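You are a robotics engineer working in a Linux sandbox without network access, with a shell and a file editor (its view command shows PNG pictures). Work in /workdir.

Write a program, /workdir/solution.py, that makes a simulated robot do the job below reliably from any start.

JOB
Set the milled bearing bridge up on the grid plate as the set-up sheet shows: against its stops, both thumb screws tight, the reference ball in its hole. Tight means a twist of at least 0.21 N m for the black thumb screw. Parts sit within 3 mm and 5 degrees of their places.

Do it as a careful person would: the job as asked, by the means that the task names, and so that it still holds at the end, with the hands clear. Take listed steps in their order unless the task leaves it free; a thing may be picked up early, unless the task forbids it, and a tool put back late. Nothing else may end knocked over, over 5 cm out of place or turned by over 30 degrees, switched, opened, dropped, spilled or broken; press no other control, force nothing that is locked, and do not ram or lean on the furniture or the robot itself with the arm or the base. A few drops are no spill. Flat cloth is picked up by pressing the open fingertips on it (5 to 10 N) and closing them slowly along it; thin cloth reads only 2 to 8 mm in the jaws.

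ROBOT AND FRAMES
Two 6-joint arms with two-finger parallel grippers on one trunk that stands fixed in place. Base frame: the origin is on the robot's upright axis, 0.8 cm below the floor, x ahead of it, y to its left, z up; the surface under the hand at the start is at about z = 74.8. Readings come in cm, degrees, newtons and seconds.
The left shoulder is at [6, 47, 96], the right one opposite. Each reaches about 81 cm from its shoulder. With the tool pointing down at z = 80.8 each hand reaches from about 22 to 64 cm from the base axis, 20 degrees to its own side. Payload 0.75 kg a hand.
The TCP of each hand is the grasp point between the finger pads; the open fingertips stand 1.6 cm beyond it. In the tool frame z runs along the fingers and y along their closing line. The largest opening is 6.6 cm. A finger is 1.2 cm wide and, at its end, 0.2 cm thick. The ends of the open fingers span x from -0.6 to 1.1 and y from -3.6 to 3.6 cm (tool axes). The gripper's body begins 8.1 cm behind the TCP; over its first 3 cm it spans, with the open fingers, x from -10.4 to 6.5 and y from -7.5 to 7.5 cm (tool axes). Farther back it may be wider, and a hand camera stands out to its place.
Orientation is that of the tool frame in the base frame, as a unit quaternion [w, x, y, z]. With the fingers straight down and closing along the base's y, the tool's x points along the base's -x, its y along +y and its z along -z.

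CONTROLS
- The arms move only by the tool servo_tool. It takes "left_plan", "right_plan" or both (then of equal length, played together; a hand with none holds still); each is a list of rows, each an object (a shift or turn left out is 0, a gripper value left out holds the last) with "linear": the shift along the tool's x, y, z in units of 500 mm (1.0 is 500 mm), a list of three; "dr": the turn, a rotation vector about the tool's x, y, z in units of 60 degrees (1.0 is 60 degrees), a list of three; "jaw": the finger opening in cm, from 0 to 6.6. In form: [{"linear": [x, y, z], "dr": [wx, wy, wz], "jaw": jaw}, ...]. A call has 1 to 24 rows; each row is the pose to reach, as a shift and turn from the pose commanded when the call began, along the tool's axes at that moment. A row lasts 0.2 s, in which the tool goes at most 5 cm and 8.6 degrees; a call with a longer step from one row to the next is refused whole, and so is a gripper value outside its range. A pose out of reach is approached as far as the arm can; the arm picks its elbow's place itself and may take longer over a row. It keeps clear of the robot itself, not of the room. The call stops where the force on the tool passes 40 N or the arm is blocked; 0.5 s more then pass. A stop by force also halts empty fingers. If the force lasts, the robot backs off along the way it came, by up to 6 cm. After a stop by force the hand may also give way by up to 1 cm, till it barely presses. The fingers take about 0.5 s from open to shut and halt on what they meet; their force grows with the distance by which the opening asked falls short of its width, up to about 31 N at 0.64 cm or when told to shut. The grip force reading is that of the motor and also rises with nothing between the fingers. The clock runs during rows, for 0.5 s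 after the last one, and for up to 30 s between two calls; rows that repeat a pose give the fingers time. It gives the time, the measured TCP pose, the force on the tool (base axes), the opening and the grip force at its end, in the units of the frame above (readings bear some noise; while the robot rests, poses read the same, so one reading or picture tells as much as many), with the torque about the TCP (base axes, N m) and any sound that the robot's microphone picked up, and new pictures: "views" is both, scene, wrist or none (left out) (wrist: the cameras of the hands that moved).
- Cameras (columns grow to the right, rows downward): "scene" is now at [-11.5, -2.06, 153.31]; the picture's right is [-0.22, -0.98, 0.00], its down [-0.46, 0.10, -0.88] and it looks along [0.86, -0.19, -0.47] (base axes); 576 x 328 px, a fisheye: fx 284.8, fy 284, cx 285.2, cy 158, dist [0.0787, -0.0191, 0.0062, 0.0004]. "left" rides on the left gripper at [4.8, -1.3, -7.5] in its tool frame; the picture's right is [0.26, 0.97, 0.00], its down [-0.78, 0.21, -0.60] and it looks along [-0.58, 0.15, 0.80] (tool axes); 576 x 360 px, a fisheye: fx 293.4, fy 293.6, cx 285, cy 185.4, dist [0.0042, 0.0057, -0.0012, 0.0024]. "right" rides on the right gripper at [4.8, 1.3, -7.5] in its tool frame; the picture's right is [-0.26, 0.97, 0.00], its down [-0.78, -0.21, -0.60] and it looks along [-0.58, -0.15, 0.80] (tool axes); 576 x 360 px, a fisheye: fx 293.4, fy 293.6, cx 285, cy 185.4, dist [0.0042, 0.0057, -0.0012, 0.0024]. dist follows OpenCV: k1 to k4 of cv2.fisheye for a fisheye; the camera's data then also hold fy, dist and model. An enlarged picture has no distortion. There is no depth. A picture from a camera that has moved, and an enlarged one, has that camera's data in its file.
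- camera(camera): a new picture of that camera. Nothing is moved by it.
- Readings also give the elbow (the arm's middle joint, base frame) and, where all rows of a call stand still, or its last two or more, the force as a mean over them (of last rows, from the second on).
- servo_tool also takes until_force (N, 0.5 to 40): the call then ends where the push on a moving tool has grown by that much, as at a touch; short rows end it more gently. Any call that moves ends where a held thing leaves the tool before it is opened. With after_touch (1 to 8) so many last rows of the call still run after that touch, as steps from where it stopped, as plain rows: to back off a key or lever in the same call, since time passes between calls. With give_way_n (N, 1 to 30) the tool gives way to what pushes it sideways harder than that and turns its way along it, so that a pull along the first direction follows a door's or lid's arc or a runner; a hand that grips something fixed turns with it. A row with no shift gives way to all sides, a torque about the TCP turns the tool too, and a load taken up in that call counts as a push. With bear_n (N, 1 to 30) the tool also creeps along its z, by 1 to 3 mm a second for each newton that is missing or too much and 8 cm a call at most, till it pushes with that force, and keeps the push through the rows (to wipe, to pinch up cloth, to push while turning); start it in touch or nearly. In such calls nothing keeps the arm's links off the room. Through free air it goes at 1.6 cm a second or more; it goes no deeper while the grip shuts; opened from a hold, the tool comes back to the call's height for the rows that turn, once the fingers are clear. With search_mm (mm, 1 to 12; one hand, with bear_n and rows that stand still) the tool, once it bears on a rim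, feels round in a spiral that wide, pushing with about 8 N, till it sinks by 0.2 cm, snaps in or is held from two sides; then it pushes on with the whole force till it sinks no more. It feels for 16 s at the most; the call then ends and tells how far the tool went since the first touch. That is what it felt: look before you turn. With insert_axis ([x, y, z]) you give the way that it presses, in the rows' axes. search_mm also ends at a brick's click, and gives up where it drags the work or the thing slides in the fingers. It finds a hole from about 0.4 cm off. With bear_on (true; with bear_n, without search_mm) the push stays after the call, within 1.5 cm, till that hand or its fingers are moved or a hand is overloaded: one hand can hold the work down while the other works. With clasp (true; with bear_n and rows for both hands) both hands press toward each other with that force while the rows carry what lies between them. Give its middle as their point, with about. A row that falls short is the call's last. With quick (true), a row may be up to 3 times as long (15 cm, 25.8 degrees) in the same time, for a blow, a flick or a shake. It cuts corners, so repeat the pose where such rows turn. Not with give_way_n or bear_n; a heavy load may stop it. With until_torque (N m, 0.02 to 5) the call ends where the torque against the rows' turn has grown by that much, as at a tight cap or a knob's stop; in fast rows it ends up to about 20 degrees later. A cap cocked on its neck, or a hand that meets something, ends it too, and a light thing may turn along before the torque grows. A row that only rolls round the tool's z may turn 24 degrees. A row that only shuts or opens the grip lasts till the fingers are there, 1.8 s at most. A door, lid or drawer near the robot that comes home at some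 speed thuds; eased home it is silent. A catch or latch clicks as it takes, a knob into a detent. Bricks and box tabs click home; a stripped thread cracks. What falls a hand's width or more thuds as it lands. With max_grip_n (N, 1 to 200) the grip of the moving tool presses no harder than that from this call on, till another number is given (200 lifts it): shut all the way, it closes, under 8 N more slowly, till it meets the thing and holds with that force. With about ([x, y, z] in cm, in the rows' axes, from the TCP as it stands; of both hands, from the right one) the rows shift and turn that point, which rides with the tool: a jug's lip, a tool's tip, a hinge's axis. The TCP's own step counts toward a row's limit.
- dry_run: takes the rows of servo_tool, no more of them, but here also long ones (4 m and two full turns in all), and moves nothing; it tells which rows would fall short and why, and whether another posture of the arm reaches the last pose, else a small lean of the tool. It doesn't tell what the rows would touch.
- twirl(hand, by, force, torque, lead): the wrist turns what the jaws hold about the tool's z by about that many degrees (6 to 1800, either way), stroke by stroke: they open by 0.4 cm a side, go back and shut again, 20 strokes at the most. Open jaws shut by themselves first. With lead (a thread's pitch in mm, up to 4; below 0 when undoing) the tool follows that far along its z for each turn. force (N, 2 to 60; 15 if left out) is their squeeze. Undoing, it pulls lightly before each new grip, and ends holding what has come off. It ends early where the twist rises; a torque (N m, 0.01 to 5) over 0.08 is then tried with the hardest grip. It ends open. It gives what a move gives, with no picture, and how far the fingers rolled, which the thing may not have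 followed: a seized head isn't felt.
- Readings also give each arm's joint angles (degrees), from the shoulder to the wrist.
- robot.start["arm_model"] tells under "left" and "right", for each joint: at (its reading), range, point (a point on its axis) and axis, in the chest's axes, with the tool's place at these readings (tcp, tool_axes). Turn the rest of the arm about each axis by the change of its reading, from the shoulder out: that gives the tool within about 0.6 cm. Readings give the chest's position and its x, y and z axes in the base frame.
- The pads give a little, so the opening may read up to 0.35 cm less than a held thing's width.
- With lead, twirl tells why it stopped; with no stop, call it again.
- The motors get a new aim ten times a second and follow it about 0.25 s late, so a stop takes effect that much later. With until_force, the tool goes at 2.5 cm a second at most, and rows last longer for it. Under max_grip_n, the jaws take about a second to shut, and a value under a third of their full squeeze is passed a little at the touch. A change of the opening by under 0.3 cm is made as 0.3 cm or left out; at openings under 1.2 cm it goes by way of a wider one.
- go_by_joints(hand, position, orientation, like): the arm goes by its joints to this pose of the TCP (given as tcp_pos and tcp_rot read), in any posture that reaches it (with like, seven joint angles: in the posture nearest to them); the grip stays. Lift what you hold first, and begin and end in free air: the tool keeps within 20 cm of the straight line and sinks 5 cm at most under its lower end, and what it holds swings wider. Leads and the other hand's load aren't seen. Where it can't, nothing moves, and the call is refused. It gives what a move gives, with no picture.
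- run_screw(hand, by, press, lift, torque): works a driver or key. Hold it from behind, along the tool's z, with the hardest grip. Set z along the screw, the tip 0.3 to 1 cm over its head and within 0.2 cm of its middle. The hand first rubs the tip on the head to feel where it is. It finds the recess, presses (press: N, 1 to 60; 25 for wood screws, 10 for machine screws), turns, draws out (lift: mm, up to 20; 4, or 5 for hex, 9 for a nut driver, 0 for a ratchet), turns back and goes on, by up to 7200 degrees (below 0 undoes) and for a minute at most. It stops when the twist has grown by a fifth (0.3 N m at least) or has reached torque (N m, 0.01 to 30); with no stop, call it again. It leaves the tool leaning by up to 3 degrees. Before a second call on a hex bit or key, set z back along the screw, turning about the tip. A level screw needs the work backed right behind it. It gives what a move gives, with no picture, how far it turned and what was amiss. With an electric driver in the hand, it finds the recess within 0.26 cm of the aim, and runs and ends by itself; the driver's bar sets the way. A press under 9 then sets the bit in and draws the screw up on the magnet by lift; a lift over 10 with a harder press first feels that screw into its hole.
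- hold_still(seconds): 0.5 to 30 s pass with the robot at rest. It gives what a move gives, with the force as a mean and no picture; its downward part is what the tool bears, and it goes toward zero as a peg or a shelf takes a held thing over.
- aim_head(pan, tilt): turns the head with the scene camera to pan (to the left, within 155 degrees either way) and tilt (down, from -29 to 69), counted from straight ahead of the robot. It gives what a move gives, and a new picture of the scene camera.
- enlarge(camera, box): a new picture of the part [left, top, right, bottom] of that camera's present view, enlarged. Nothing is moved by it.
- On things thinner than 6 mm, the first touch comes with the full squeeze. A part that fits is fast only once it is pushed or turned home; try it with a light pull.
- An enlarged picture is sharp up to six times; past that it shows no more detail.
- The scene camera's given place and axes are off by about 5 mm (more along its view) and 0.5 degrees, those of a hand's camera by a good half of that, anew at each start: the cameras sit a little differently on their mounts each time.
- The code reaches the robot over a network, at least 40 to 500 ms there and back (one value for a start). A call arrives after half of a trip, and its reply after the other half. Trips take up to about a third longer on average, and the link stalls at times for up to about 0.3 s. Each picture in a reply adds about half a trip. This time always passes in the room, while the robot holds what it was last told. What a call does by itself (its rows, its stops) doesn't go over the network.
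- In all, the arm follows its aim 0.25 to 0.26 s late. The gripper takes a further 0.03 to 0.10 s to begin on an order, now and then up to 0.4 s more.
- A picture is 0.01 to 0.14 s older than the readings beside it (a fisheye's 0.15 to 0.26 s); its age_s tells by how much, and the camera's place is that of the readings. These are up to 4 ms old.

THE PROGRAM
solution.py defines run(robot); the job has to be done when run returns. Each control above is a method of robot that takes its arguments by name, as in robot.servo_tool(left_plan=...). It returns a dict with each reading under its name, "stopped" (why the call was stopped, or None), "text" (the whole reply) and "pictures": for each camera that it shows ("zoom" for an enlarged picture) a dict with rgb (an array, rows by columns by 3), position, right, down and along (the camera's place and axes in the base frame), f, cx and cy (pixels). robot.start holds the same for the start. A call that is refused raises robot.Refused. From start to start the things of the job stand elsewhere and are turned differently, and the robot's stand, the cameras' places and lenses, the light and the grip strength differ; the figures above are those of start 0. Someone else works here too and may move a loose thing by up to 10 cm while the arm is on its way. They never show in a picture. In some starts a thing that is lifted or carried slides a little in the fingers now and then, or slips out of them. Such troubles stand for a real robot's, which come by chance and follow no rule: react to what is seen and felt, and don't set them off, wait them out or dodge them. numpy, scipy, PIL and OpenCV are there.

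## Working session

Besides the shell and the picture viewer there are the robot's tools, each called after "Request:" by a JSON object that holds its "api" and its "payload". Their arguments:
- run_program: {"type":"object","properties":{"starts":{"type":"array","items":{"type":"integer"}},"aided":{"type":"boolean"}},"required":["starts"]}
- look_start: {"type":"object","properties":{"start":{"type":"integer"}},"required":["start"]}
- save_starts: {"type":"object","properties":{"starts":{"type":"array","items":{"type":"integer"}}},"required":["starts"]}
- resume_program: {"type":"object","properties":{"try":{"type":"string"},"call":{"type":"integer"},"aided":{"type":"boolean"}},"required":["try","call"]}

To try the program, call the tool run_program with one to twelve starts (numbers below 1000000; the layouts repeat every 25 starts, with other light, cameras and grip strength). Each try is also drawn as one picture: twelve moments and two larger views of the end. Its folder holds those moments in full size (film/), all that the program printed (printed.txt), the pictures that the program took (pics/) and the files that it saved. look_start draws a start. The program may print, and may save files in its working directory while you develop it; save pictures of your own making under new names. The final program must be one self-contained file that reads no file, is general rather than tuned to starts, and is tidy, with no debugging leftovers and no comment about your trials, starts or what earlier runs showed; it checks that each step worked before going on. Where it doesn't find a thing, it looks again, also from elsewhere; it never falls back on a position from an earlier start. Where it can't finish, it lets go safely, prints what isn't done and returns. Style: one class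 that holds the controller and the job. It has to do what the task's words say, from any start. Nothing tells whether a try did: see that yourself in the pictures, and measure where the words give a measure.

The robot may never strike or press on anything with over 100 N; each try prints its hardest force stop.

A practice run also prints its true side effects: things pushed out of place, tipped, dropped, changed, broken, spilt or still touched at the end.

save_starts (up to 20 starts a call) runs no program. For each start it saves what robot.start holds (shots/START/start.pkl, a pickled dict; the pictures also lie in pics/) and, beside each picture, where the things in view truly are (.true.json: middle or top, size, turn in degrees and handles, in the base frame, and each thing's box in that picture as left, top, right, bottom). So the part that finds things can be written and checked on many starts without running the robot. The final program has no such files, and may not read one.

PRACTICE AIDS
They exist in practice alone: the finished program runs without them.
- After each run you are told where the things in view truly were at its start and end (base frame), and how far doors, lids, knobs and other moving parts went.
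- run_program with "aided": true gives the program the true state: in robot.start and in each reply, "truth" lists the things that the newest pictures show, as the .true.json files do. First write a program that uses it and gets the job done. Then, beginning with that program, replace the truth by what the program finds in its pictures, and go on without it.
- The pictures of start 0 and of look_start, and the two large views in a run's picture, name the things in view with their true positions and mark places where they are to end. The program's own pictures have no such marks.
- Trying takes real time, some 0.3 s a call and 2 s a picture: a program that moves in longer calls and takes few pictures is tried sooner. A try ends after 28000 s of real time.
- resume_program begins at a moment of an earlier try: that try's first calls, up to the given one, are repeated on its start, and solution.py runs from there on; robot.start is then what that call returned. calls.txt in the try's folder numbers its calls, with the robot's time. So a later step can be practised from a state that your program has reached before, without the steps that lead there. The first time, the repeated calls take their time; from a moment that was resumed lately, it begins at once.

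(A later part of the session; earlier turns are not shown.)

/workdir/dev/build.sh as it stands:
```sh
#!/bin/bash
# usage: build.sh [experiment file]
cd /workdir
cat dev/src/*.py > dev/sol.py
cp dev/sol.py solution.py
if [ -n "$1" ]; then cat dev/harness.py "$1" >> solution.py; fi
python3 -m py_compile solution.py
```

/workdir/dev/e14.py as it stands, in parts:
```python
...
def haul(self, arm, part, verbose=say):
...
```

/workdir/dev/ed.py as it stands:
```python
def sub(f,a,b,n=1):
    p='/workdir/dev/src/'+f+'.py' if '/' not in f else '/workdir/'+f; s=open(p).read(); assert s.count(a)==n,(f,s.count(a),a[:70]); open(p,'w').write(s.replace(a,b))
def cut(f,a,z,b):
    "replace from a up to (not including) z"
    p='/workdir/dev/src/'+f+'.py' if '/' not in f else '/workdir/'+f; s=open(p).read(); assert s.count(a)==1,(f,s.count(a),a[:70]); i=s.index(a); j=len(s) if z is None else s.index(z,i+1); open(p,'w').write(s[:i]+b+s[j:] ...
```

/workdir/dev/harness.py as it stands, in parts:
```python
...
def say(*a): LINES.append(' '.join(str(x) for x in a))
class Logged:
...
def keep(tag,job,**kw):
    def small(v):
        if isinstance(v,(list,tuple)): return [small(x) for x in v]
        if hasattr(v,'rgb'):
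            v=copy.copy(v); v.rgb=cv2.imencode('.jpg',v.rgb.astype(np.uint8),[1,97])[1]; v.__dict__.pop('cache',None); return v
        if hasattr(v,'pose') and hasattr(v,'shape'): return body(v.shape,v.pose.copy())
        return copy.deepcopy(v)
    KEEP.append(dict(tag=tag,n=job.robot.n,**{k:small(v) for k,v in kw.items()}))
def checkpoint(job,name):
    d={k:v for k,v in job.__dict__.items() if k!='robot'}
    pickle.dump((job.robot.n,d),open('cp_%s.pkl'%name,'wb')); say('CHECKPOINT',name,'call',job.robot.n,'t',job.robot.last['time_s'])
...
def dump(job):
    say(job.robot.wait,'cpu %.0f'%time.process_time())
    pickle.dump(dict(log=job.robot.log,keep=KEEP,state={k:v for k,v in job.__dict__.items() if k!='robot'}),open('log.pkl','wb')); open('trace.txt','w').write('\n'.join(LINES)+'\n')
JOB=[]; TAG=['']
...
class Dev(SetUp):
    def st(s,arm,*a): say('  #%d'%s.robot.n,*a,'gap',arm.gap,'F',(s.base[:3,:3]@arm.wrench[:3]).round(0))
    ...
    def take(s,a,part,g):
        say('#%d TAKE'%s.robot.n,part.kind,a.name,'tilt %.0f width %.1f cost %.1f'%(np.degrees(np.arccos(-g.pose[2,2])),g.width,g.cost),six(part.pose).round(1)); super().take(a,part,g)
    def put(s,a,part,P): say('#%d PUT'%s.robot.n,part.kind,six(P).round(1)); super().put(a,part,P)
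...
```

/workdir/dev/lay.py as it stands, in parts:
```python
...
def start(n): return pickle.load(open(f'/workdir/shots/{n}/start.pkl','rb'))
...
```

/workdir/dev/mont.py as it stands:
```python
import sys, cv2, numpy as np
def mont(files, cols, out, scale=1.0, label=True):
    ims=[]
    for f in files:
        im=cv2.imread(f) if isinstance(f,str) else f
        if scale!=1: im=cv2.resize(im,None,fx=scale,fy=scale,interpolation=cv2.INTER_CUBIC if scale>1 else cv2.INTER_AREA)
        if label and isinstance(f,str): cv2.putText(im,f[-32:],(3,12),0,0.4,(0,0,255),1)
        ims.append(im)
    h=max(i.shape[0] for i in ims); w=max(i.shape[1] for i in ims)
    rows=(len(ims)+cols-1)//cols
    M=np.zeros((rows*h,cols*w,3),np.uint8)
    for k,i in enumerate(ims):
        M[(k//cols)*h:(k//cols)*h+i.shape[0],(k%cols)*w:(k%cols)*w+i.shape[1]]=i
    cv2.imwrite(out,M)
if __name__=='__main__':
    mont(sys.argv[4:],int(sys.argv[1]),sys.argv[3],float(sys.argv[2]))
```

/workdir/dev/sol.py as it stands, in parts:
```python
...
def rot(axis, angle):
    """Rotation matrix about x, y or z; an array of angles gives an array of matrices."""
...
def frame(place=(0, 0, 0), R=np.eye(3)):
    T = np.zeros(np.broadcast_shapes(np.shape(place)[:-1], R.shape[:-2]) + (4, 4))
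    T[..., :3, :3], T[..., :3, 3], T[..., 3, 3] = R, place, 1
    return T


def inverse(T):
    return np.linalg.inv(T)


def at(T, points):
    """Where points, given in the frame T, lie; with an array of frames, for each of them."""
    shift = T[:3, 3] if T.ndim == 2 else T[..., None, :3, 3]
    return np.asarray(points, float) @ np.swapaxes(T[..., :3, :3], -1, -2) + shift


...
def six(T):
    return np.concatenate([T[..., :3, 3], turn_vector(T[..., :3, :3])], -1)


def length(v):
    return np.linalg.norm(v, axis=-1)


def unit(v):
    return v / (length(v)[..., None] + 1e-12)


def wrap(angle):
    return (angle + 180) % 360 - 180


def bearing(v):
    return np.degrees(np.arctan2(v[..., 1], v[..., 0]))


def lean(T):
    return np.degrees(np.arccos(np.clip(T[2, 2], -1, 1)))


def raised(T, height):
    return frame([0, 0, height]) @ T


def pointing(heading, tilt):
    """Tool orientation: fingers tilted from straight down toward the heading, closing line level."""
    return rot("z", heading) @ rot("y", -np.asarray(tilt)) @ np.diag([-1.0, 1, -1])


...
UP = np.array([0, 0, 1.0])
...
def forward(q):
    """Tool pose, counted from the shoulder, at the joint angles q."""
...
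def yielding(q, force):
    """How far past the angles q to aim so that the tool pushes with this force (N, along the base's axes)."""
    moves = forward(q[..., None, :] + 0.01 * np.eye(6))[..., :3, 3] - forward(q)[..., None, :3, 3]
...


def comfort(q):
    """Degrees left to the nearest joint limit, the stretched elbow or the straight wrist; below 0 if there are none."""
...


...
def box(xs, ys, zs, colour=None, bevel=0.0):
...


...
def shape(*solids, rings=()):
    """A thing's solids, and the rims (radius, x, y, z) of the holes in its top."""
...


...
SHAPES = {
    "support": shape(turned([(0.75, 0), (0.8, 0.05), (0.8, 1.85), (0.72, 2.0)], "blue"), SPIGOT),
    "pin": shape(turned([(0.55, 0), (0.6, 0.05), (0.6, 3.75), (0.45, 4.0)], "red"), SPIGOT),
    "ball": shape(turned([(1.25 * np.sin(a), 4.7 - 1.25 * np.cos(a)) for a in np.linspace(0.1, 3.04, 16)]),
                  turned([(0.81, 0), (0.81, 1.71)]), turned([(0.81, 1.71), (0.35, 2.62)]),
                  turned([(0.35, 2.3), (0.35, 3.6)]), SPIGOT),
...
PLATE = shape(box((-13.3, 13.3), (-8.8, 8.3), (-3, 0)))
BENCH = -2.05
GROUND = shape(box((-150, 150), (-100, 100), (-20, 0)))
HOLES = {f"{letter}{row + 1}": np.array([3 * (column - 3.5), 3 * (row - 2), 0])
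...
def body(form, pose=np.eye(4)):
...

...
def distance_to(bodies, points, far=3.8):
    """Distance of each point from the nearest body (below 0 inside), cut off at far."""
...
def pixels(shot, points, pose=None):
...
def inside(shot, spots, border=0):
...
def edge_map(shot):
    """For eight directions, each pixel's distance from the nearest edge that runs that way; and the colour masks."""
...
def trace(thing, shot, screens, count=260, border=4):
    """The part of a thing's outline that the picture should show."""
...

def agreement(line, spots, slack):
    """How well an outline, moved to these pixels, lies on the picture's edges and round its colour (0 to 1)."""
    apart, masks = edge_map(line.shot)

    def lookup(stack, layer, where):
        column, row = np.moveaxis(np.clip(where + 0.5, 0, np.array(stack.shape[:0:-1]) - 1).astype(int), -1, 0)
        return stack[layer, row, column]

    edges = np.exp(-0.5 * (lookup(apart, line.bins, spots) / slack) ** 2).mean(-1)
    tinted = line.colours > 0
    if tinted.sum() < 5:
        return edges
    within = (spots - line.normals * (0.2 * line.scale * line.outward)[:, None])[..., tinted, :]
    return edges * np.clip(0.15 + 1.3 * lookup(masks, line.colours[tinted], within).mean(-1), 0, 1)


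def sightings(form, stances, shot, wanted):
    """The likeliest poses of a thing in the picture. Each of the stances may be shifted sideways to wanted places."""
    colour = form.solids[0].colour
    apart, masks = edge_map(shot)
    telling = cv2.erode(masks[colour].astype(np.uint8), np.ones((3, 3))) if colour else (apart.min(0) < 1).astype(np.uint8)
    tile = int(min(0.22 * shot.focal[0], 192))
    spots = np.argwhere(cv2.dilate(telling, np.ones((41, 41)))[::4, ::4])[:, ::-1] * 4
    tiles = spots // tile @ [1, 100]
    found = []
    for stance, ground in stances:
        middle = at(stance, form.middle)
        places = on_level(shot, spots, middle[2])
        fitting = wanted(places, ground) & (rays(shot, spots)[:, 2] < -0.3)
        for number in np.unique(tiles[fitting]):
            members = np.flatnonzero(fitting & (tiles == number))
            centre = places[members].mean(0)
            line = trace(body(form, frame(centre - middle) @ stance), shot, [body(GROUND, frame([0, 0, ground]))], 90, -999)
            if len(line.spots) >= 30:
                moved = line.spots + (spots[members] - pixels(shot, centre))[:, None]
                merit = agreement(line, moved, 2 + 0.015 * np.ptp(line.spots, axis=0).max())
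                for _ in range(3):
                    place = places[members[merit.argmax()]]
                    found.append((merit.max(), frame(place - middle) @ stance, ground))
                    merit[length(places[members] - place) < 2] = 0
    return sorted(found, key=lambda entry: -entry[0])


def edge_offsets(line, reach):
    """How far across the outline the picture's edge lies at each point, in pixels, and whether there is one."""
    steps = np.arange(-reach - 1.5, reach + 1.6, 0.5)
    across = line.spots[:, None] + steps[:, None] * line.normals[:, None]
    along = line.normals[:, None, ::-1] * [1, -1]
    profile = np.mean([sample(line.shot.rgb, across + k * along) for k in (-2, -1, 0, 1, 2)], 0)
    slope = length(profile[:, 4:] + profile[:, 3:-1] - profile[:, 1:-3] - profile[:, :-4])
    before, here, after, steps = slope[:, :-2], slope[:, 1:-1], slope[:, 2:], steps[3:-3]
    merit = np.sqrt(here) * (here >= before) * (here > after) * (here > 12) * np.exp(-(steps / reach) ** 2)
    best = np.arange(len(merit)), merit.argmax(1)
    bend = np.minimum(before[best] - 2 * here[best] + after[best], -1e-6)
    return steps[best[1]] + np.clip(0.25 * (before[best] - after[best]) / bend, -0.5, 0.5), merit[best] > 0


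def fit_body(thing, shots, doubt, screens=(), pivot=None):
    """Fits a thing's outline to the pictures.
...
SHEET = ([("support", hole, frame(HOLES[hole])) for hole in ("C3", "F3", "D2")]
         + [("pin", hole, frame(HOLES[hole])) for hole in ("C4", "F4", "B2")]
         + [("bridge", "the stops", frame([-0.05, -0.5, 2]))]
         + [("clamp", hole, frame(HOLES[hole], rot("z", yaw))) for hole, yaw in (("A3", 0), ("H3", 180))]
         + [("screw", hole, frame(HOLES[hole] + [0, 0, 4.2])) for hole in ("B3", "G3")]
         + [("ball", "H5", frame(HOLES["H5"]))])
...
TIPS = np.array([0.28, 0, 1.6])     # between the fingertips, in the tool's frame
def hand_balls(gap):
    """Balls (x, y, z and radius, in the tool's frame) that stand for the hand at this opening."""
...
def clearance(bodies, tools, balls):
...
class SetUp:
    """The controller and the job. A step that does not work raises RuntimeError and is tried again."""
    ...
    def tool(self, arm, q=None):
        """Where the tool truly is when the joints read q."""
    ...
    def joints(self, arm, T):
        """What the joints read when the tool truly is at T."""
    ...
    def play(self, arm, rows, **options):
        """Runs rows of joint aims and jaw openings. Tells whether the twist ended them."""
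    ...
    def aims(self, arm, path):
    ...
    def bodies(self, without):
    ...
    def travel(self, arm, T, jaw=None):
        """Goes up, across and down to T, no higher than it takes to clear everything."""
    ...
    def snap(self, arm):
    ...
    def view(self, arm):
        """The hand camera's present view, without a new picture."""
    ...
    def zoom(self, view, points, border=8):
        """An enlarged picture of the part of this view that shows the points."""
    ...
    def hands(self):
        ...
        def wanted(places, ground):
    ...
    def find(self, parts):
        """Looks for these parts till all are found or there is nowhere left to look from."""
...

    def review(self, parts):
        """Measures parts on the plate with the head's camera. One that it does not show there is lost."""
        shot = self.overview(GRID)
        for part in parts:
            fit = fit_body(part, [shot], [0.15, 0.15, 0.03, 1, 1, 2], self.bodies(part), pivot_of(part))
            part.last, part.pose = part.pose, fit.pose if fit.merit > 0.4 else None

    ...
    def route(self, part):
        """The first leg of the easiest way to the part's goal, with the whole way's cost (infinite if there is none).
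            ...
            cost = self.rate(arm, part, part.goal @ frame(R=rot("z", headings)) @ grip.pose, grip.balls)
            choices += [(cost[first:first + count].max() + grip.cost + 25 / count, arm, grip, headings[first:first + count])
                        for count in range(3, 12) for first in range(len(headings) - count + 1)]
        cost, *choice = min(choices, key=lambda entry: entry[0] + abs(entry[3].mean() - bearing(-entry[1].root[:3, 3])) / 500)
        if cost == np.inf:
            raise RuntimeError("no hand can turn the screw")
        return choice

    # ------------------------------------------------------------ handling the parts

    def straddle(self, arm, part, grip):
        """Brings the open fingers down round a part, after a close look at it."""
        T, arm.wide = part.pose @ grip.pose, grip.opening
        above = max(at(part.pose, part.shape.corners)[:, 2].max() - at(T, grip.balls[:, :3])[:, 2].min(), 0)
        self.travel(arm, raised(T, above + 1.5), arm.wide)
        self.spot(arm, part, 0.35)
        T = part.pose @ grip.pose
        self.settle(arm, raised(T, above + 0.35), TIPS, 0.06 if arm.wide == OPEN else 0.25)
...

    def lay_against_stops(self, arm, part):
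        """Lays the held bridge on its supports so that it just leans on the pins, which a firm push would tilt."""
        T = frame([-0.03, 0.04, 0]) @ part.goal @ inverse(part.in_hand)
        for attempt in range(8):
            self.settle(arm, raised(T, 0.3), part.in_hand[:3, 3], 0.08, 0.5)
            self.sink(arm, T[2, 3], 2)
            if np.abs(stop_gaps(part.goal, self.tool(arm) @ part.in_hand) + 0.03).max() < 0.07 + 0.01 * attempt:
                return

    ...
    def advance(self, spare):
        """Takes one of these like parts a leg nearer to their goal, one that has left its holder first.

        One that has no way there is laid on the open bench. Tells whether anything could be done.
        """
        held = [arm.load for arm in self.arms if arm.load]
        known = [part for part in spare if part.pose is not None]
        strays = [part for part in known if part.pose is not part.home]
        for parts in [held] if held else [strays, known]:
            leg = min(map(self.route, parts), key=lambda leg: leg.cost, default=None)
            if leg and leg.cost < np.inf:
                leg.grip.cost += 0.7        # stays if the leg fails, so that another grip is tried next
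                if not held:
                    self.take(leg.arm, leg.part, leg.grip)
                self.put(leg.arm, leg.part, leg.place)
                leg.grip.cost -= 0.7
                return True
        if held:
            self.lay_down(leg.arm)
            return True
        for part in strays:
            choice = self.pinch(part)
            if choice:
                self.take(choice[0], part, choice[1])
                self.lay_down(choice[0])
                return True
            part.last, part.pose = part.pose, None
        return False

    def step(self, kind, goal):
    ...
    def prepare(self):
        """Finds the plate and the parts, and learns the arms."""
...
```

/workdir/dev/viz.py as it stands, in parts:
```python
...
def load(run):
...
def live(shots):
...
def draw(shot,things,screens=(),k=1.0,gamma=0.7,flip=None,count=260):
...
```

View /tmp/m.png

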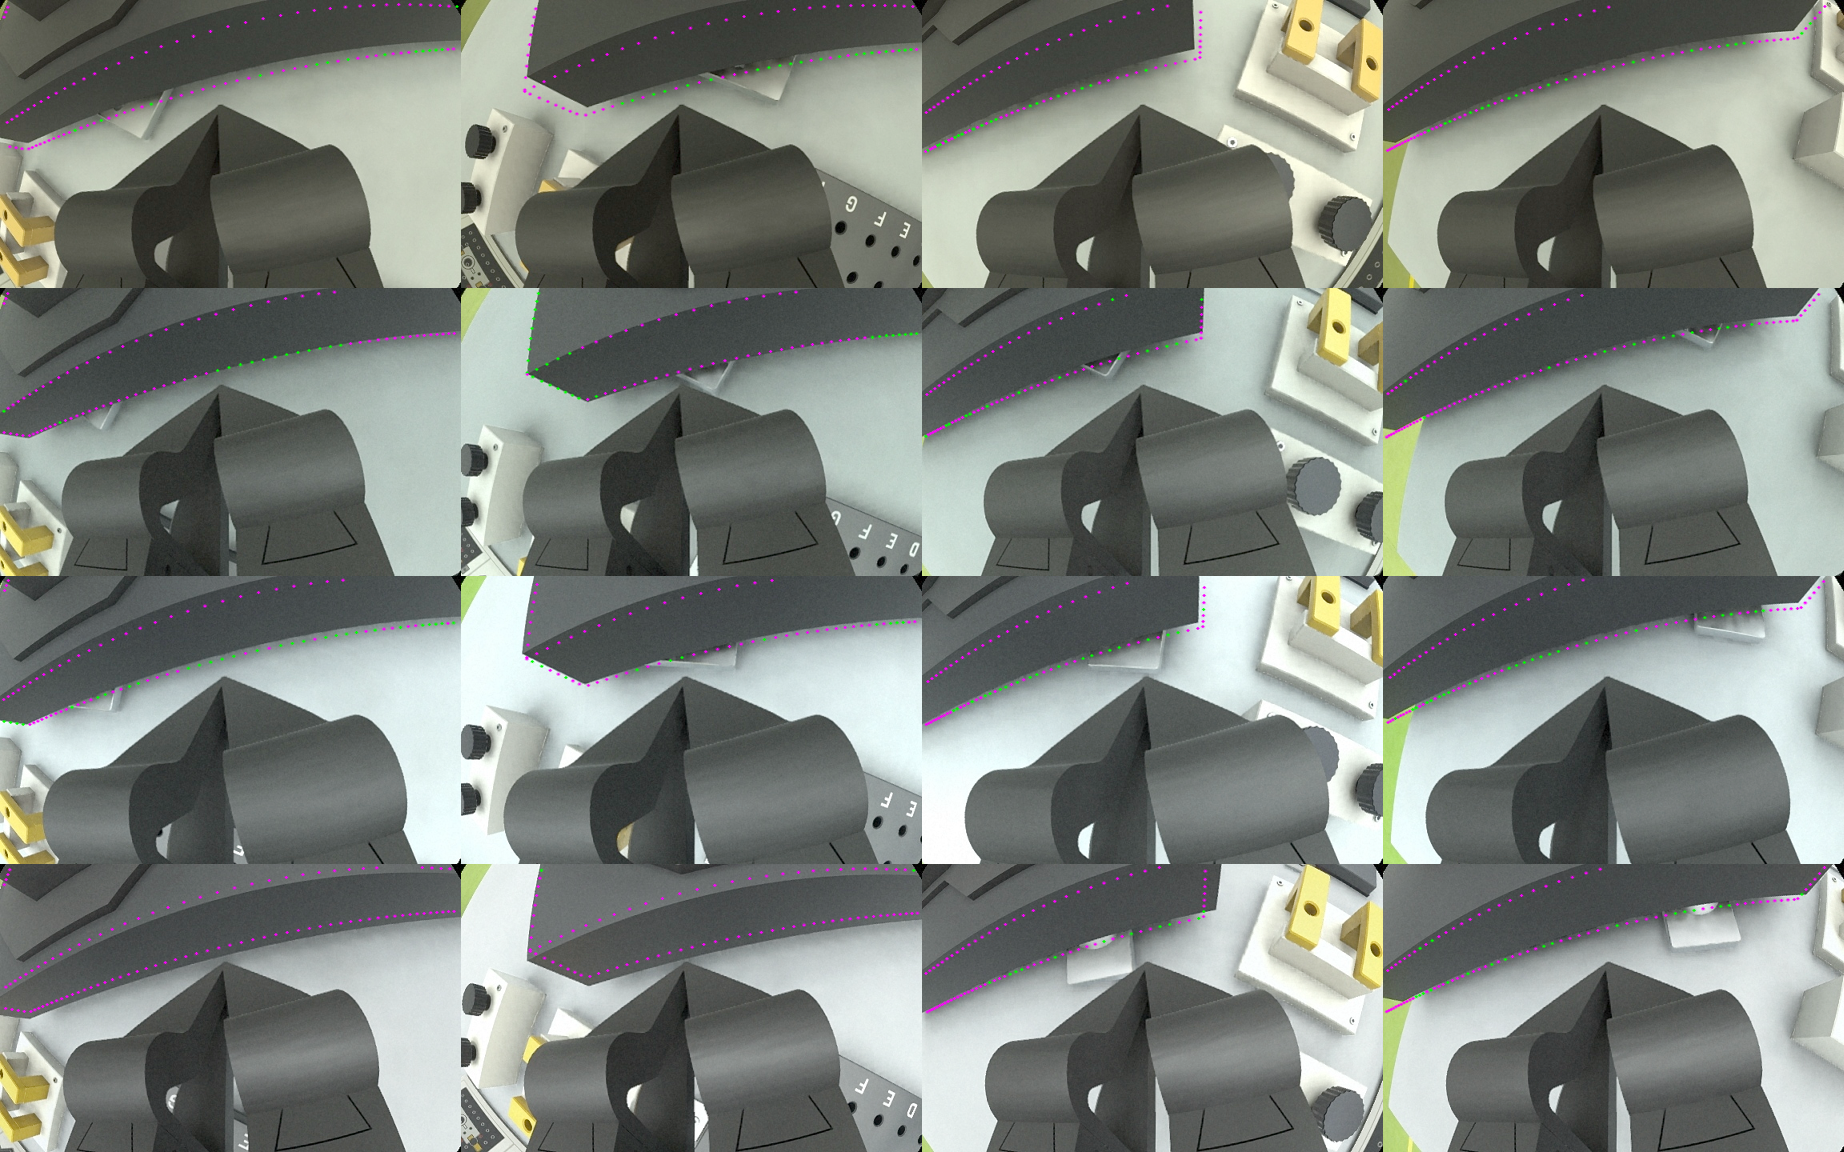

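```bash
cd /workdir/dev; cat > pk.py <<'E'
from viz import *
DECK = shape(box((-40, 17.9), (-60.6, 60.6), (76.9, 83)))
SLAB = shape(SHAPES['bridge'].solids[0])
def peeping(form, shot, edge, wanted):
    found = [(0, None)]
    shifts = np.arange(-3, 3, 0.2)[:, None, None] * edge[:3, 1]
    for yaw, out, along in product(range(0, 180, 5), np.arange(0.3, 8, 0.25), (-6, 0, 6)):
        pose = edge @ frame([out - (form.corners @ rot("z", yaw)[0]).max(), along, 0], rot("z", yaw))
        line = trace(body(form, pose), shot, [])
        if len(line.spots) >= 20:
            merit = (agreement(line, pixels(shot, line.points + shifts), 0.1 * line.scale) - 0.5) * len(line.spots)
            if merit.max() > found[-1][0]:
                pose = frame(shifts[merit.argmax(), 0]) @ pose
                found += [(merit.max(), pose)] * wanted(pose)
    return found[-1]
def one(a):
    r,i,z=a
    D=load(r); S=D['state']; a=S['arms'][1]; deck=body(DECK,a.root@frame(-a.shoulder)); k=D['keep'][i]
    x,y,h=((17.9,-38,0),(17.9,-52,0),(14,-60.6,-90),(2,-60.6,-90))[i]
    e=deck.pose@frame([x,y,75],rot('z',h)); edge=frame([*e[:2,3],BENCH],rot('z',bearing(e[:3,0])))
    s=live(k['shots'])[z]; s.screens=s.screens+[deck]; t=time.time()
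    m,pose=peeping(SLAB,s,edge,lambda p:int(distance_to([S['fixed'][0],*S['fixed'][2:]],at(p,SLAB.skin)).min()>.5))
    txt='%s %d %d merit %.1f %.0fs'%(r,i,z,m,time.time()-t); th=[]
    if pose is not None:
        c=max(SLAB.corners,key=lambda c:at(pose,c)@edge[:3,0]+c[2])
        f=fit_body(body(SLAB,pose),[s],[.15,.15,.1,1,1,3],[],frame(c)); th=[body(SLAB,f.pose)]
        d=at(k['pose'],SLAB.corners)-at(f.pose,c); txt+=' fit %.2f err %s yaw %.0f'%(f.merit,d[length(d).argmin()].round(2),wrap(2*bearing((inverse(k['pose'])@f.pose)[:3,0]))/2)
    return txt,cv2.resize(draw(s,th,flip=False,k=.6),(400,400))
from multiprocessing import Pool
R=Pool(4).map(one,list(product(('038_start574','039_start5','040_start41','041_start502'),range(4),(0,1))))
for t,_ in R: print(t)
ims=[i for _,i in R[1::2]]
cv2.imwrite('/tmp/m.png',np.vstack([np.hstack(ims[4*k:4*k+4]) for k in range(4)]))
E
OMP_NUM_THREADS=1 python3 pk.py
```

```text
038_start574 0 0 merit 7.7 9s fit 0.73 err [-0.15 -0.08  0.  ] yaw -89
038_start574 0 1 merit 22.4 4s fit 0.84 err [-0.03 -0.11 -0.05] yaw -90
038_start574 1 0 merit 6.5 9s fit 0.57 err [-0.01 -0.16 -0.01] yaw -1
038_start574 1 1 merit 31.1 7s fit 0.90 err [ 0.08 -0.11 -0.01] yaw -90
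038_start574 2 0 merit 0.0 10s
038_start574 2 1 merit 7.1 7s fit 0.23 err [-0.   -6.74 -0.03] yaw -67
038_start574 3 0 merit 0.0 11s
038_start574 3 1 merit 11.9 6s fit 0.55 err [-14.44  -1.55  -0.05] yaw -53
039_start5 0 0 merit 6.7 10s fit 0.34 err [ 4.29 -1.32 -0.  ] yaw 42
039_start5 0 1 merit 11.7 6s fit 0.00 err [12.03  2.48  0.  ] yaw 26
039_start5 1 0 merit 8.6 9s fit 0.59 err [-0.22  0.11  0.04] yaw -82
039_start5 1 1 merit 19.4 6s fit 0.76 err [-0.2   0.14  0.  ] yaw 0
039_start5 2 0 merit 7.1 11s fit 0.63 err [-0.16 -0.19  0.01] yaw -5
039_start5 2 1 merit 14.6 7s fit 0.70 err [-0.15  0.28 -0.02] yaw 90
039_start5 3 0 merit 10.0 9s fit 0.67 err [-0.13  0.22 -0.  ] yaw 88
039_start5 3 1 merit 12.1 7s fit 0.75 err [-0.1   0.24 -0.01] yaw -90
040_start41 0 0 merit 0.0 9s
040_start41 0 1 merit 17.8 6s fit 0.58 err [8.72 2.05 0.  ] yaw -1
040_start41 1 0 merit 7.7 10s fit 0.71 err [-0.08  0.15 -0.02] yaw 1
040_start41 1 1 merit 23.2 5s fit 0.77 err [ 1.44  0.51 -0.03] yaw 0
040_start41 2 0 merit 9.5 11s fit 0.53 err [-0.29 -0.17 -0.  ] yaw 85
040_start41 2 1 merit 33.2 7s fit 0.81 err [-0.26  0.15 -0.01] yaw 0
040_start41 3 0 merit 10.6 10s fit 0.67 err [-0.1   0.31 -0.01] yaw -90
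040_start41 3 1 merit 28.9 6s fit 0.79 err [-0.26  0.14 -0.04] yaw 90
041_start502 0 0 merit 0.0 8s
041_start502 0 1 merit 5.7 6s fit 0.00 err [15.76  2.35  0.  ] yaw -6
041_start502 1 0 merit 0.0 9s
041_start502 1 1 merit 23.0 5s fit 0.73 err [ 8.15 -1.74 -0.02] yaw 4
041_start502 2 0 merit 5.8 9s fit 0.61 err [-3.24 -2.22  0.02] yaw -1
041_start502 2 1 merit 19.2 3s fit 0.86 err [ 0.08 -0.15  0.04] yaw -1
041_start502 3 0 merit 7.2 9s fit 0.60 err [ 0.05 -0.16 -0.05] yaw -1
041_start502 3 1 merit 26.0 3s fit 0.86 err [ 0.1  -0.12 -0.06] yaw -1
```

View /tmp/m.png

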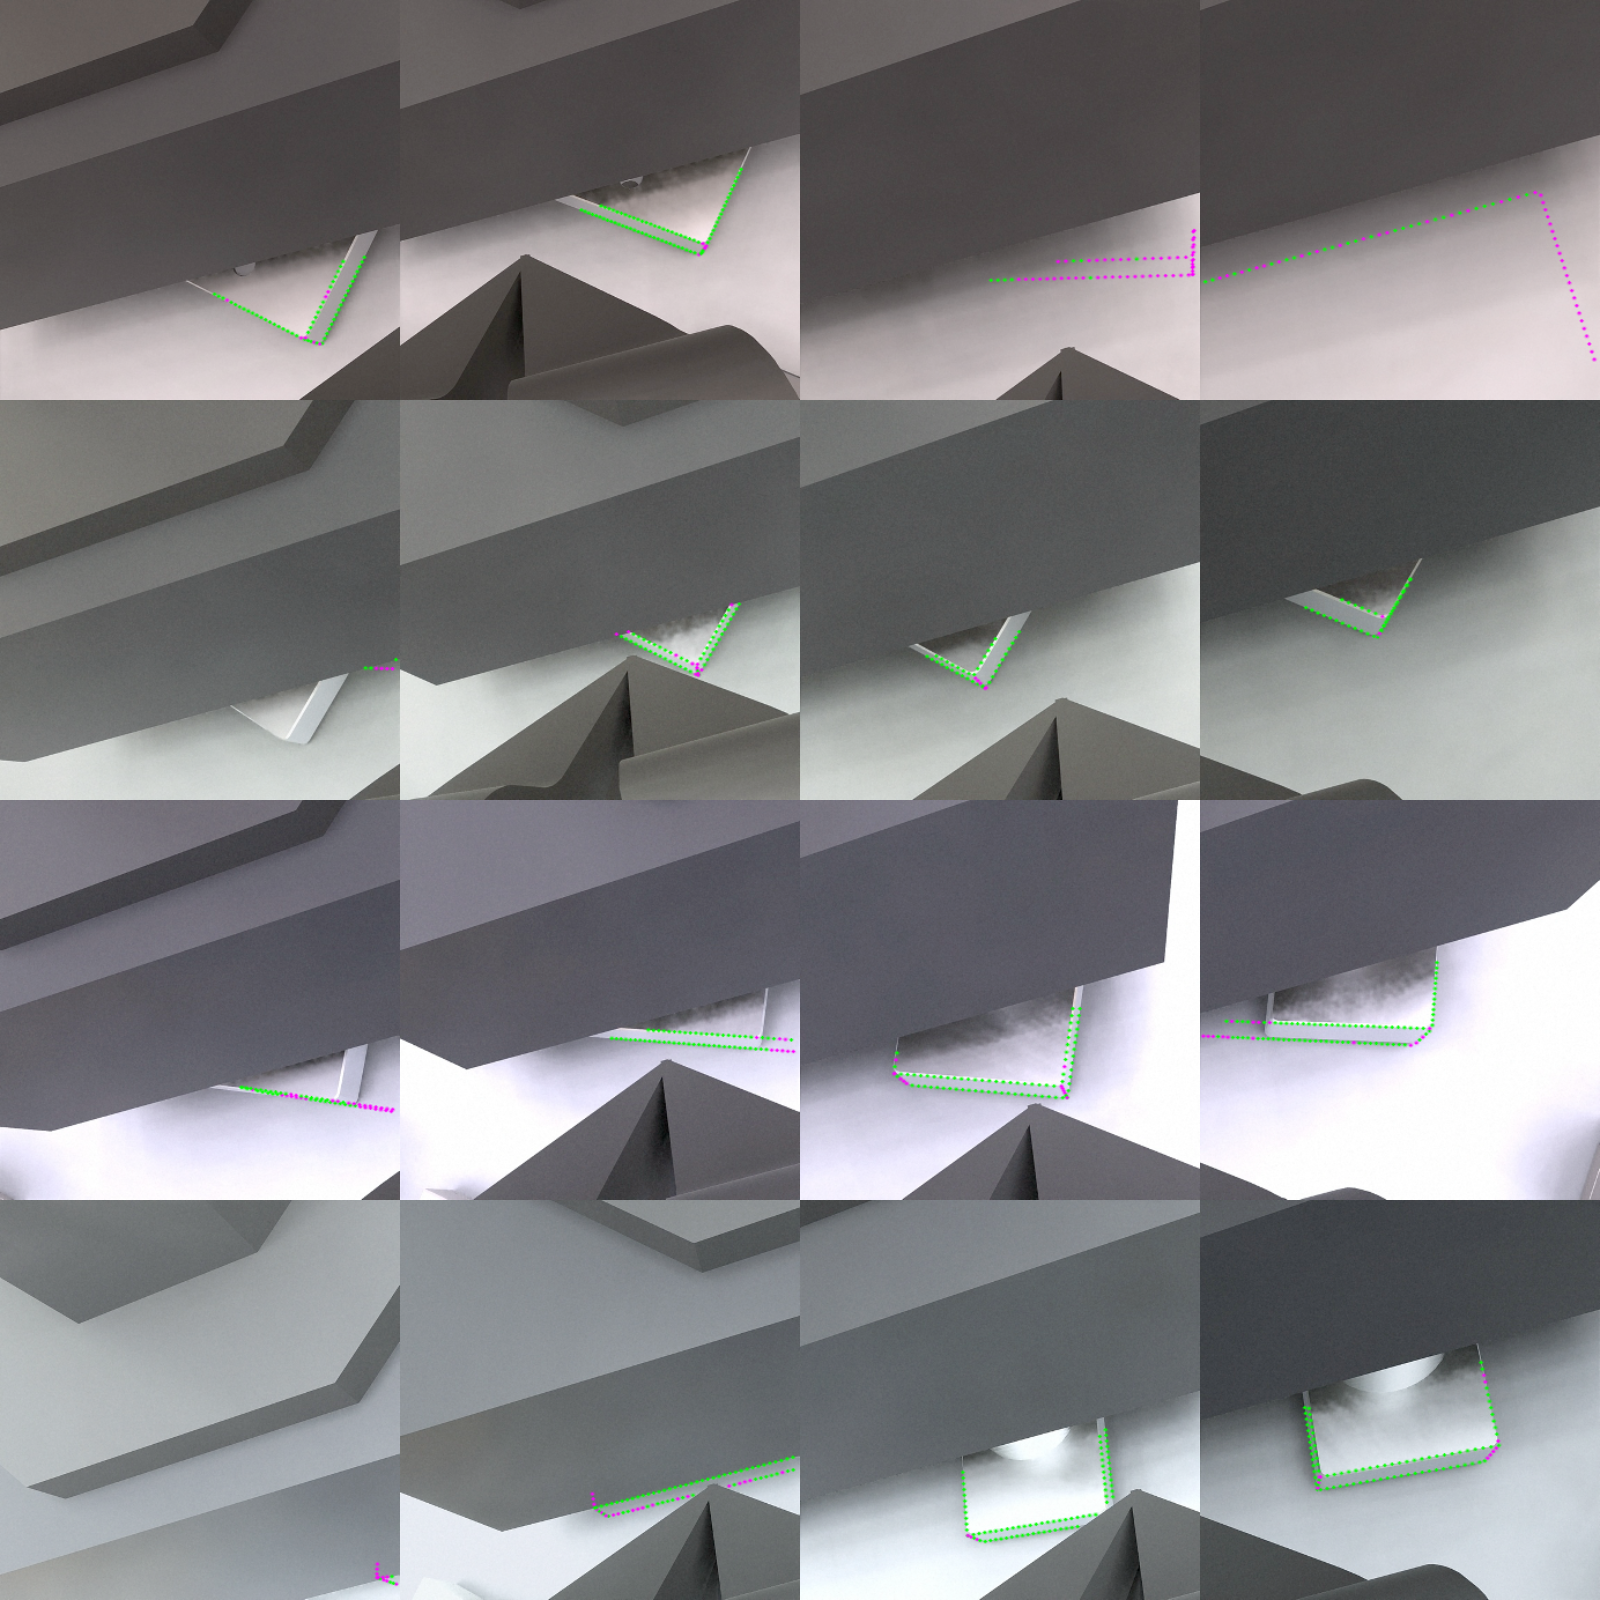

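```bash
cd /workdir/dev; python3 - <<'E'
from ed import *
sub('20_shapes','''BENCH = -2.05
''','''SLAB = shape(SHAPES["bridge"].solids[0])
DECK = shape(box((-40, 17.9), (-60.6, 60.6), (76.9, 83)))       # the robot's, in its base frame, as the arms keep off it
BENCH = -2.05
''')
cut('40_fit','def agreement(line, spots, slack):','def sightings(','''def lookup(stack, layer, spots):
    column, row = np.moveaxis(np.clip(spots + 0.5, 0, np.array(stack.shape[:0:-1]) - 1).astype(int), -1, 0)
    return stack[layer, row, column]


def closeness(line, spots, slack):
    """How well each point of an outline, moved to these pixels, lies on an edge of the picture (0 to 1)."""
    return np.exp(-0.5 * (lookup(edge_map(line.shot)[0], line.bins, spots) / slack) ** 2)


def agreement(line, spots, slack):
    """How well an outline, moved to these pixels, lies on the picture's edges and round its colour (0 to 1)."""
    edges, tinted = closeness(line, spots, slack).mean(-1), line.colours > 0
    if tinted.sum() < 5:
        return edges
    within = (spots - line.normals * (0.2 * line.scale * line.outward)[:, None])[..., tinted, :]
    return edges * np.clip(0.15 + 1.3 * lookup(edge_map(line.shot)[1], line.colours[tinted], within).mean(-1), 0, 1)


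''')
sub('40_fit','''def edge_offsets(line, reach):''','''def peeping(shot, edge, obstacles):
    """The pose of the bridge's slab if the picture shows both sides of a corner of it, or else None.

    The corner is looked for in front of the edge, a frame whose x leads out from under what hides the rest.
    """
    shifts = np.arange(-3, 3, 0.15)[:, None] * edge[:3, 1]
    best, record = None, 3
    for R, out, along in product(rot("z", np.arange(0, 180, 4)), np.arange(0, 8, 0.2), (-6, 0, 6)):
        corner = R @ SLAB.corners[np.argmax(SLAB.corners @ R[0])]
        pose = edge @ frame([out - corner[0], along - corner[1], 0], R)
        line = trace(body(SLAB, pose), shot, [], border=-999)
        if len(line.spots) >= 12:
            spots = pixels(shot, line.points + shifts[:, None])
            votes = closeness(line, spots, 0.1 * line.scale) * inside(shot, spots) - 0.45
            end = np.abs(at(inverse(pose), line.points)[:, 0]) > SLAB.corners[:, 0].max() - 0.01
            merit = np.sqrt((votes @ end).clip(0) * (votes @ ~end).clip(0))
            pose = frame(shifts[merit.argmax()]) @ pose
            if merit.max() > record and distance_to(obstacles, at(pose, SLAB.skin)).min() > 0:
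                best, record = pose, merit.max()
    return best


def edge_offsets(line, reach):''')
sub('60_see','''    def review(self, parts):''','''    def deck_edges(self, arm):
        """Frames on the bench under the edge of the robot's deck, x outward, where it juts over the work near this arm."""
        edges = arm.root @ frame(-arm.shoulder) @ np.array(
            [frame([x, arm.side * y, 75], rot("z", arm.side * yaw))
             for x, y, yaw in ((17.9, 53, 0), (17.9, 38, 0), (11, 60.6, 90), (-4, 60.6, 90))])
        return [frame([*edge[:2, 3], BENCH], rot("z", bearing(edge[:3, 0]))) for edge in edges if edge[1, 3] > -32]

    def peek(self, arm, edge):
        """Looks for the bridge under this edge of the deck. Gives its slab's pose or None."""
        T = edge @ frame([7, 0, 9.5], pointing(0, -35))
        if comfort(self.joints(arm, T)) < 0 or clearance(self.bodies(None) + self.fences, T, hand_balls(0)) < 1:
            return None
        self.travel(arm, T, 0)
        shot = self.zoom(self.view(arm), at(edge, [[2, -11, 0], [2, 11, 0]]))
        shot.screens.append(body(DECK, arm.root @ frame(-arm.shoulder)))
        return peeping(shot, edge, [self.fixed[0], *self.fixed[2:]])

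    def review(self, parts):''')
sub('70_job','''    # ------------------------------------------------------------ handling the parts
''','''    def haul(self, arm, pose):
        """Tool poses that drag the slab by a corner from under the deck, and whether they lead to open bench.

        Where the fingertips only just get onto the corner, they draw it out a little, to get on better next time.
        """
        deck, balls = [body(DECK, arm.root @ frame(-arm.shoulder))], hand_balls(0)
        ways = rot("z", np.arange(0, 360, 5))[:, None, :, 0] * np.arange(2, 25, 2)[:, None]
        room = distance_to([self.fixed[0], *self.fixed[2:]], ways[:, :, None] + at(pose, SLAB.skin), 1.5).min(2)
        ends = pose[:3, 3] + ways
        merit = (distance_to(deck, ends + 5 * UP, 7.5) + 4 * np.minimum.accumulate(room, 1)
                 - (length(ways) + length(ends)) / 15)
        way = ways.reshape(-1, 3)[merit.argmax()]
        corner = SLAB.corners[np.argmax(distance_to(deck, at(pose, SLAB.corners) + 4 * UP, 20) + SLAB.corners[:, 2])]
        turns = np.array([pointing(heading, tilt) @ rot("z", roll) for heading, tilt, roll
                          in product(range(0, 360, 10), range(-50, -10, 5), (-90, 90))])
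        for inset, part in [(1.4, 1), (1.1, 1)] + [(inset, 0.3) for inset in np.arange(1.4, 0.15, -0.1)]:
            points = at(pose, corner - inset * np.sign(corner) * [1, 1, 0]) + np.linspace(0, part * way, 9)
            tools = frame(points + 0.1 * UP, turns[:, None]) @ frame(-TIPS)
            q = self.joints(arm, tools)
            spare = np.min([comfort(q) / 20, clearance(self.bodies(None) + self.fences[:1], tools, balls) - 0.6,
                            clearance([body(DECK)], frame(arm.shoulder) @ forward(q), balls),
                            clearance(deck, tools, balls)], (0, 2))
            if spare.max() > 0.05:
                return tools[spare.argmax()], part == 1
        return None, False

    # ------------------------------------------------------------ handling the parts
''')
sub('70_job','''    def lay_against_stops(self, arm, part):''','''    def drag(self, arm, start, end):
        """Sets the shut fingertips down at the tool's pose start, and draws them to the end, pressing down."""
        back = -unit(start[:3, 2] * [1, 1, 0])
        self.travel(arm, frame(2.5 * back + 7 * UP) @ start, 0)
        self.glide(arm, frame(1.5 * back + 1.5 * UP) @ start, raised(start, 0.4), pace=0.4)
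        path = self.line(arm, self.tool(arm), start, end, pace=0.4)
        self.play(arm, [(aim, 0) for aim in self.aims(arm, path)[1:] + yielding(path, -7 * UP)])
        self.glide(arm, frame(back + 2 * UP) @ end)

    def uncover(self, part):
        """Drags the bridge from under the robot's deck if the fingertips can get at it. Tells whether they did."""
        part.pose = None
        for arm, edge in [(arm, edge) for arm in self.hands() for edge in self.deck_edges(arm)]:
            arm.fix = np.eye(4)
            for _ in range(4):
                pose = self.peek(arm, edge)
                tools, clear = (None, False) if pose is None else self.haul(arm, pose)
                if tools is None:
                    break
                self.drag(arm, tools[0], tools[-1])
                if clear:
                    part.last = tools[-1] @ inverse(tools[0]) @ pose
                    return True
                edge = edge @ frame([0, at(inverse(edge), tools[-1][:3, 3])[1], 0])
        return False

    def lay_against_stops(self, arm, part):''')
sub('70_job','''            part.last, part.pose = part.pose, None
        return False
''','''            part.last, part.pose = part.pose, None
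        return spare[0].kind == "bridge" and self.uncover(spare[0])
''')
E
cd /workdir; cat > dev/e15.py <<'E'
TRUE={5:(25.4,-16.73,-6.53),41:(25.95,-13.82,13.72),574:(21.96,-15.45,-.55),502:(28.01,-15.8,33.46)}
_peeping=peeping
def peeping(shot,edge,obstacles):
    t=time.process_time(); pose=_peeping(shot,edge,obstacles); job=JOB[0]; keep('peek',job,shots=[shot],pose=pose,edge=edge)
    say('#%d PEEK'%job.robot.n,'%.0fs'%(time.process_time()-t),None if pose is None else (six(pose)[[0,1,5]],at(inverse(edge)@pose,SLAB.corners)[:,0].max().round(1)),truth(job)); return pose
def truth(job): return [(x['centre'],x['yaw']) for x in job.robot.last['truth'] if 'bridge' in x['name']]
_drag=SetUp.drag
def drag(s,arm,a,b):
    g=s.glide; D=frame(arm.shoulder)@inverse(arm.root); say('  DRAG',at(D@a,TIPS),at(D@b,TIPS),'tilt %.0f'%(180-lean(a)),s.joints(arm,a).round(0))
    def glide(*p,**k):
        if len(p)==1: s.st(arm,'end',s.tool(arm)[:3,3]-b[:3,3]); keep('end',s,shots=[s.snap(arm)]); say(truth(s))
        g(*p,**k)
        if len(p)==2: s.st(arm,'on',s.tool(arm)[:3,3]-a[:3,3]); keep('on',s,shots=[s.snap(arm)])
    s.glide=glide
    try: _drag(s,arm,a,b)
    finally: del s.glide
Dev.drag=drag
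def run(robot):
    job=Dev(Logged(robot)); JOB.append(job)
    try:
        job.prepare(); checkpoint(job,'p'); p=job.parts[6]; p.goal=SHEET[6][2]
        if job.uncover(p):
            job.find([p]); leg=job.route(p); print('route',leg.cost,six(leg.place))
    except Exception: print(traceback.format_exc()[-600:])
    dump(job)
E
bash dev/build.sh dev/e15.py; cd dev; python3 - <<'E'
from viz import *
TRUE={5:(25.4,-16.73,-6.53),41:(25.95,-13.82,13.72),574:(21.96,-15.45,-.55),502:(28.01,-15.8,33.46)}
for n in TRUE:
    k,d=pickle.load(open(f'../runs/037_start{n}/cp_p.pkl','rb')); job=object.__new__(SetUp); job.__dict__.update(d); arm=job.arms[1]
    p=job.parts[6]; p.pose=None; P=frame([*TRUE[n][:2],BENCH],rot('z',TRUE[n][2])); D=frame(arm.shoulder)@inverse(arm.root)
    for e in job.deck_edges(arm):
        T=e@frame([7,0,9.5],pointing(0,-35)); print('  edge',e[:2,3].round(1),comfort(job.joints(arm,T)).round(),clearance(job.bodies(None)+job.fences,T,hand_balls(0)).round(1))
    for _ in range(3):
        t=time.time(); T,c=job.haul(arm,P)
        if T is None: print(n,None); break
        print(n,c,at(inverse(P)@T[0],TIPS).round(1),at(D@T[0],TIPS).round(1),at(D@T[-1],TIPS).round(1),round(180-lean(T[0])),job.joints(arm,T[0]).round(0),'%.1fs'%(time.time()-t)); P=T[-1]@inverse(T[0])@P
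        if c: break
    p.pose=P; p.goal=SHEET[6][2]; print('   ',six(D@P).round(1),job.route(p).cost)
E
```

```text
  edge [ 21.8 -13. ] 20.0 1.4
  edge [  9.4 -21.6] 22.0 1.4
  edge [ 31.9 -14.4] 24.0 1.4
  edge [ 40.5 -26.7] 26.0 1.4
5 False [-5.9  2.   1.3] [ 18.2 -50.7  75.2] [ 22.  -46.1  75.2] 40 [-10.  25. 139.  -4.  57. -92.] 6.0s
5 True [-5.4  1.5  1.3] [ 21.3 -46.1  75.2] [ 30.3 -35.4  75.3] 35 [ -5.  23. 137.   7.  56. -86.] 0.8s
    [  25.6  -38.5   74.     0.     0.1 -131.3] 4.091428571428572
  edge [ 22.2 -11.6] 21.0 1.4
  edge [  9.7 -19.8] 23.0 1.4
  edge [ 32.4 -13.2] 24.0 1.4
  edge [ 40.6 -25.7] 27.0 1.4
41 False [-5.9  2.   1.3] [ 17.8 -50.   75.5] [ 21.2 -43.6  75.5] 40 [ -8.  24. 140.  -3.  56. -90.] 6.1s
41 True [-5.4  1.5  1.3] [ 20.6 -43.9  75.5] [ 29.1 -28.1  75.6] 35 [ 10.  22. 137.   3.  56. -87.] 0.9s
    [  25.9  -32.7   74.2    0.     0.2 -109.5] 3.565493259796461
  edge [22.1 -9.8] 21.0 1.4
  edge [ 10.  -18.7] 23.0 1.4
  edge [ 32.3 -10.9] 24.0 1.4
  edge [ 41.1 -23. ] 27.0 1.4
574 True [-5.4  1.5  1.3] [ 17.9 -46.1  75.3] [ 31.  -31.1  75.3] 40 [  5.  25. 140.  -3.  55. -85.] 0.9s
    [  26.6  -34.5   74.    -0.    -0.  -126.7] 4.022857142857143
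  edge [ 20.4 -10.7] 21.0 1.4
  edge [  8.5 -19.8] 23.0 1.4
  edge [ 30.6 -11.6] 24.0 1.4
  edge [ 39.7 -23.6] 27.0 1.4
502 True [ 5.4 -1.5  1.3] [  7.4 -61.3  75.3] [  7.  -73.3  75.3] 50 [-96.  33. 129.  10.  70. -86.] 0.7s
    [  8.8 -68.   74.    0.    0.  -93.7] 3.9447032482106192
```

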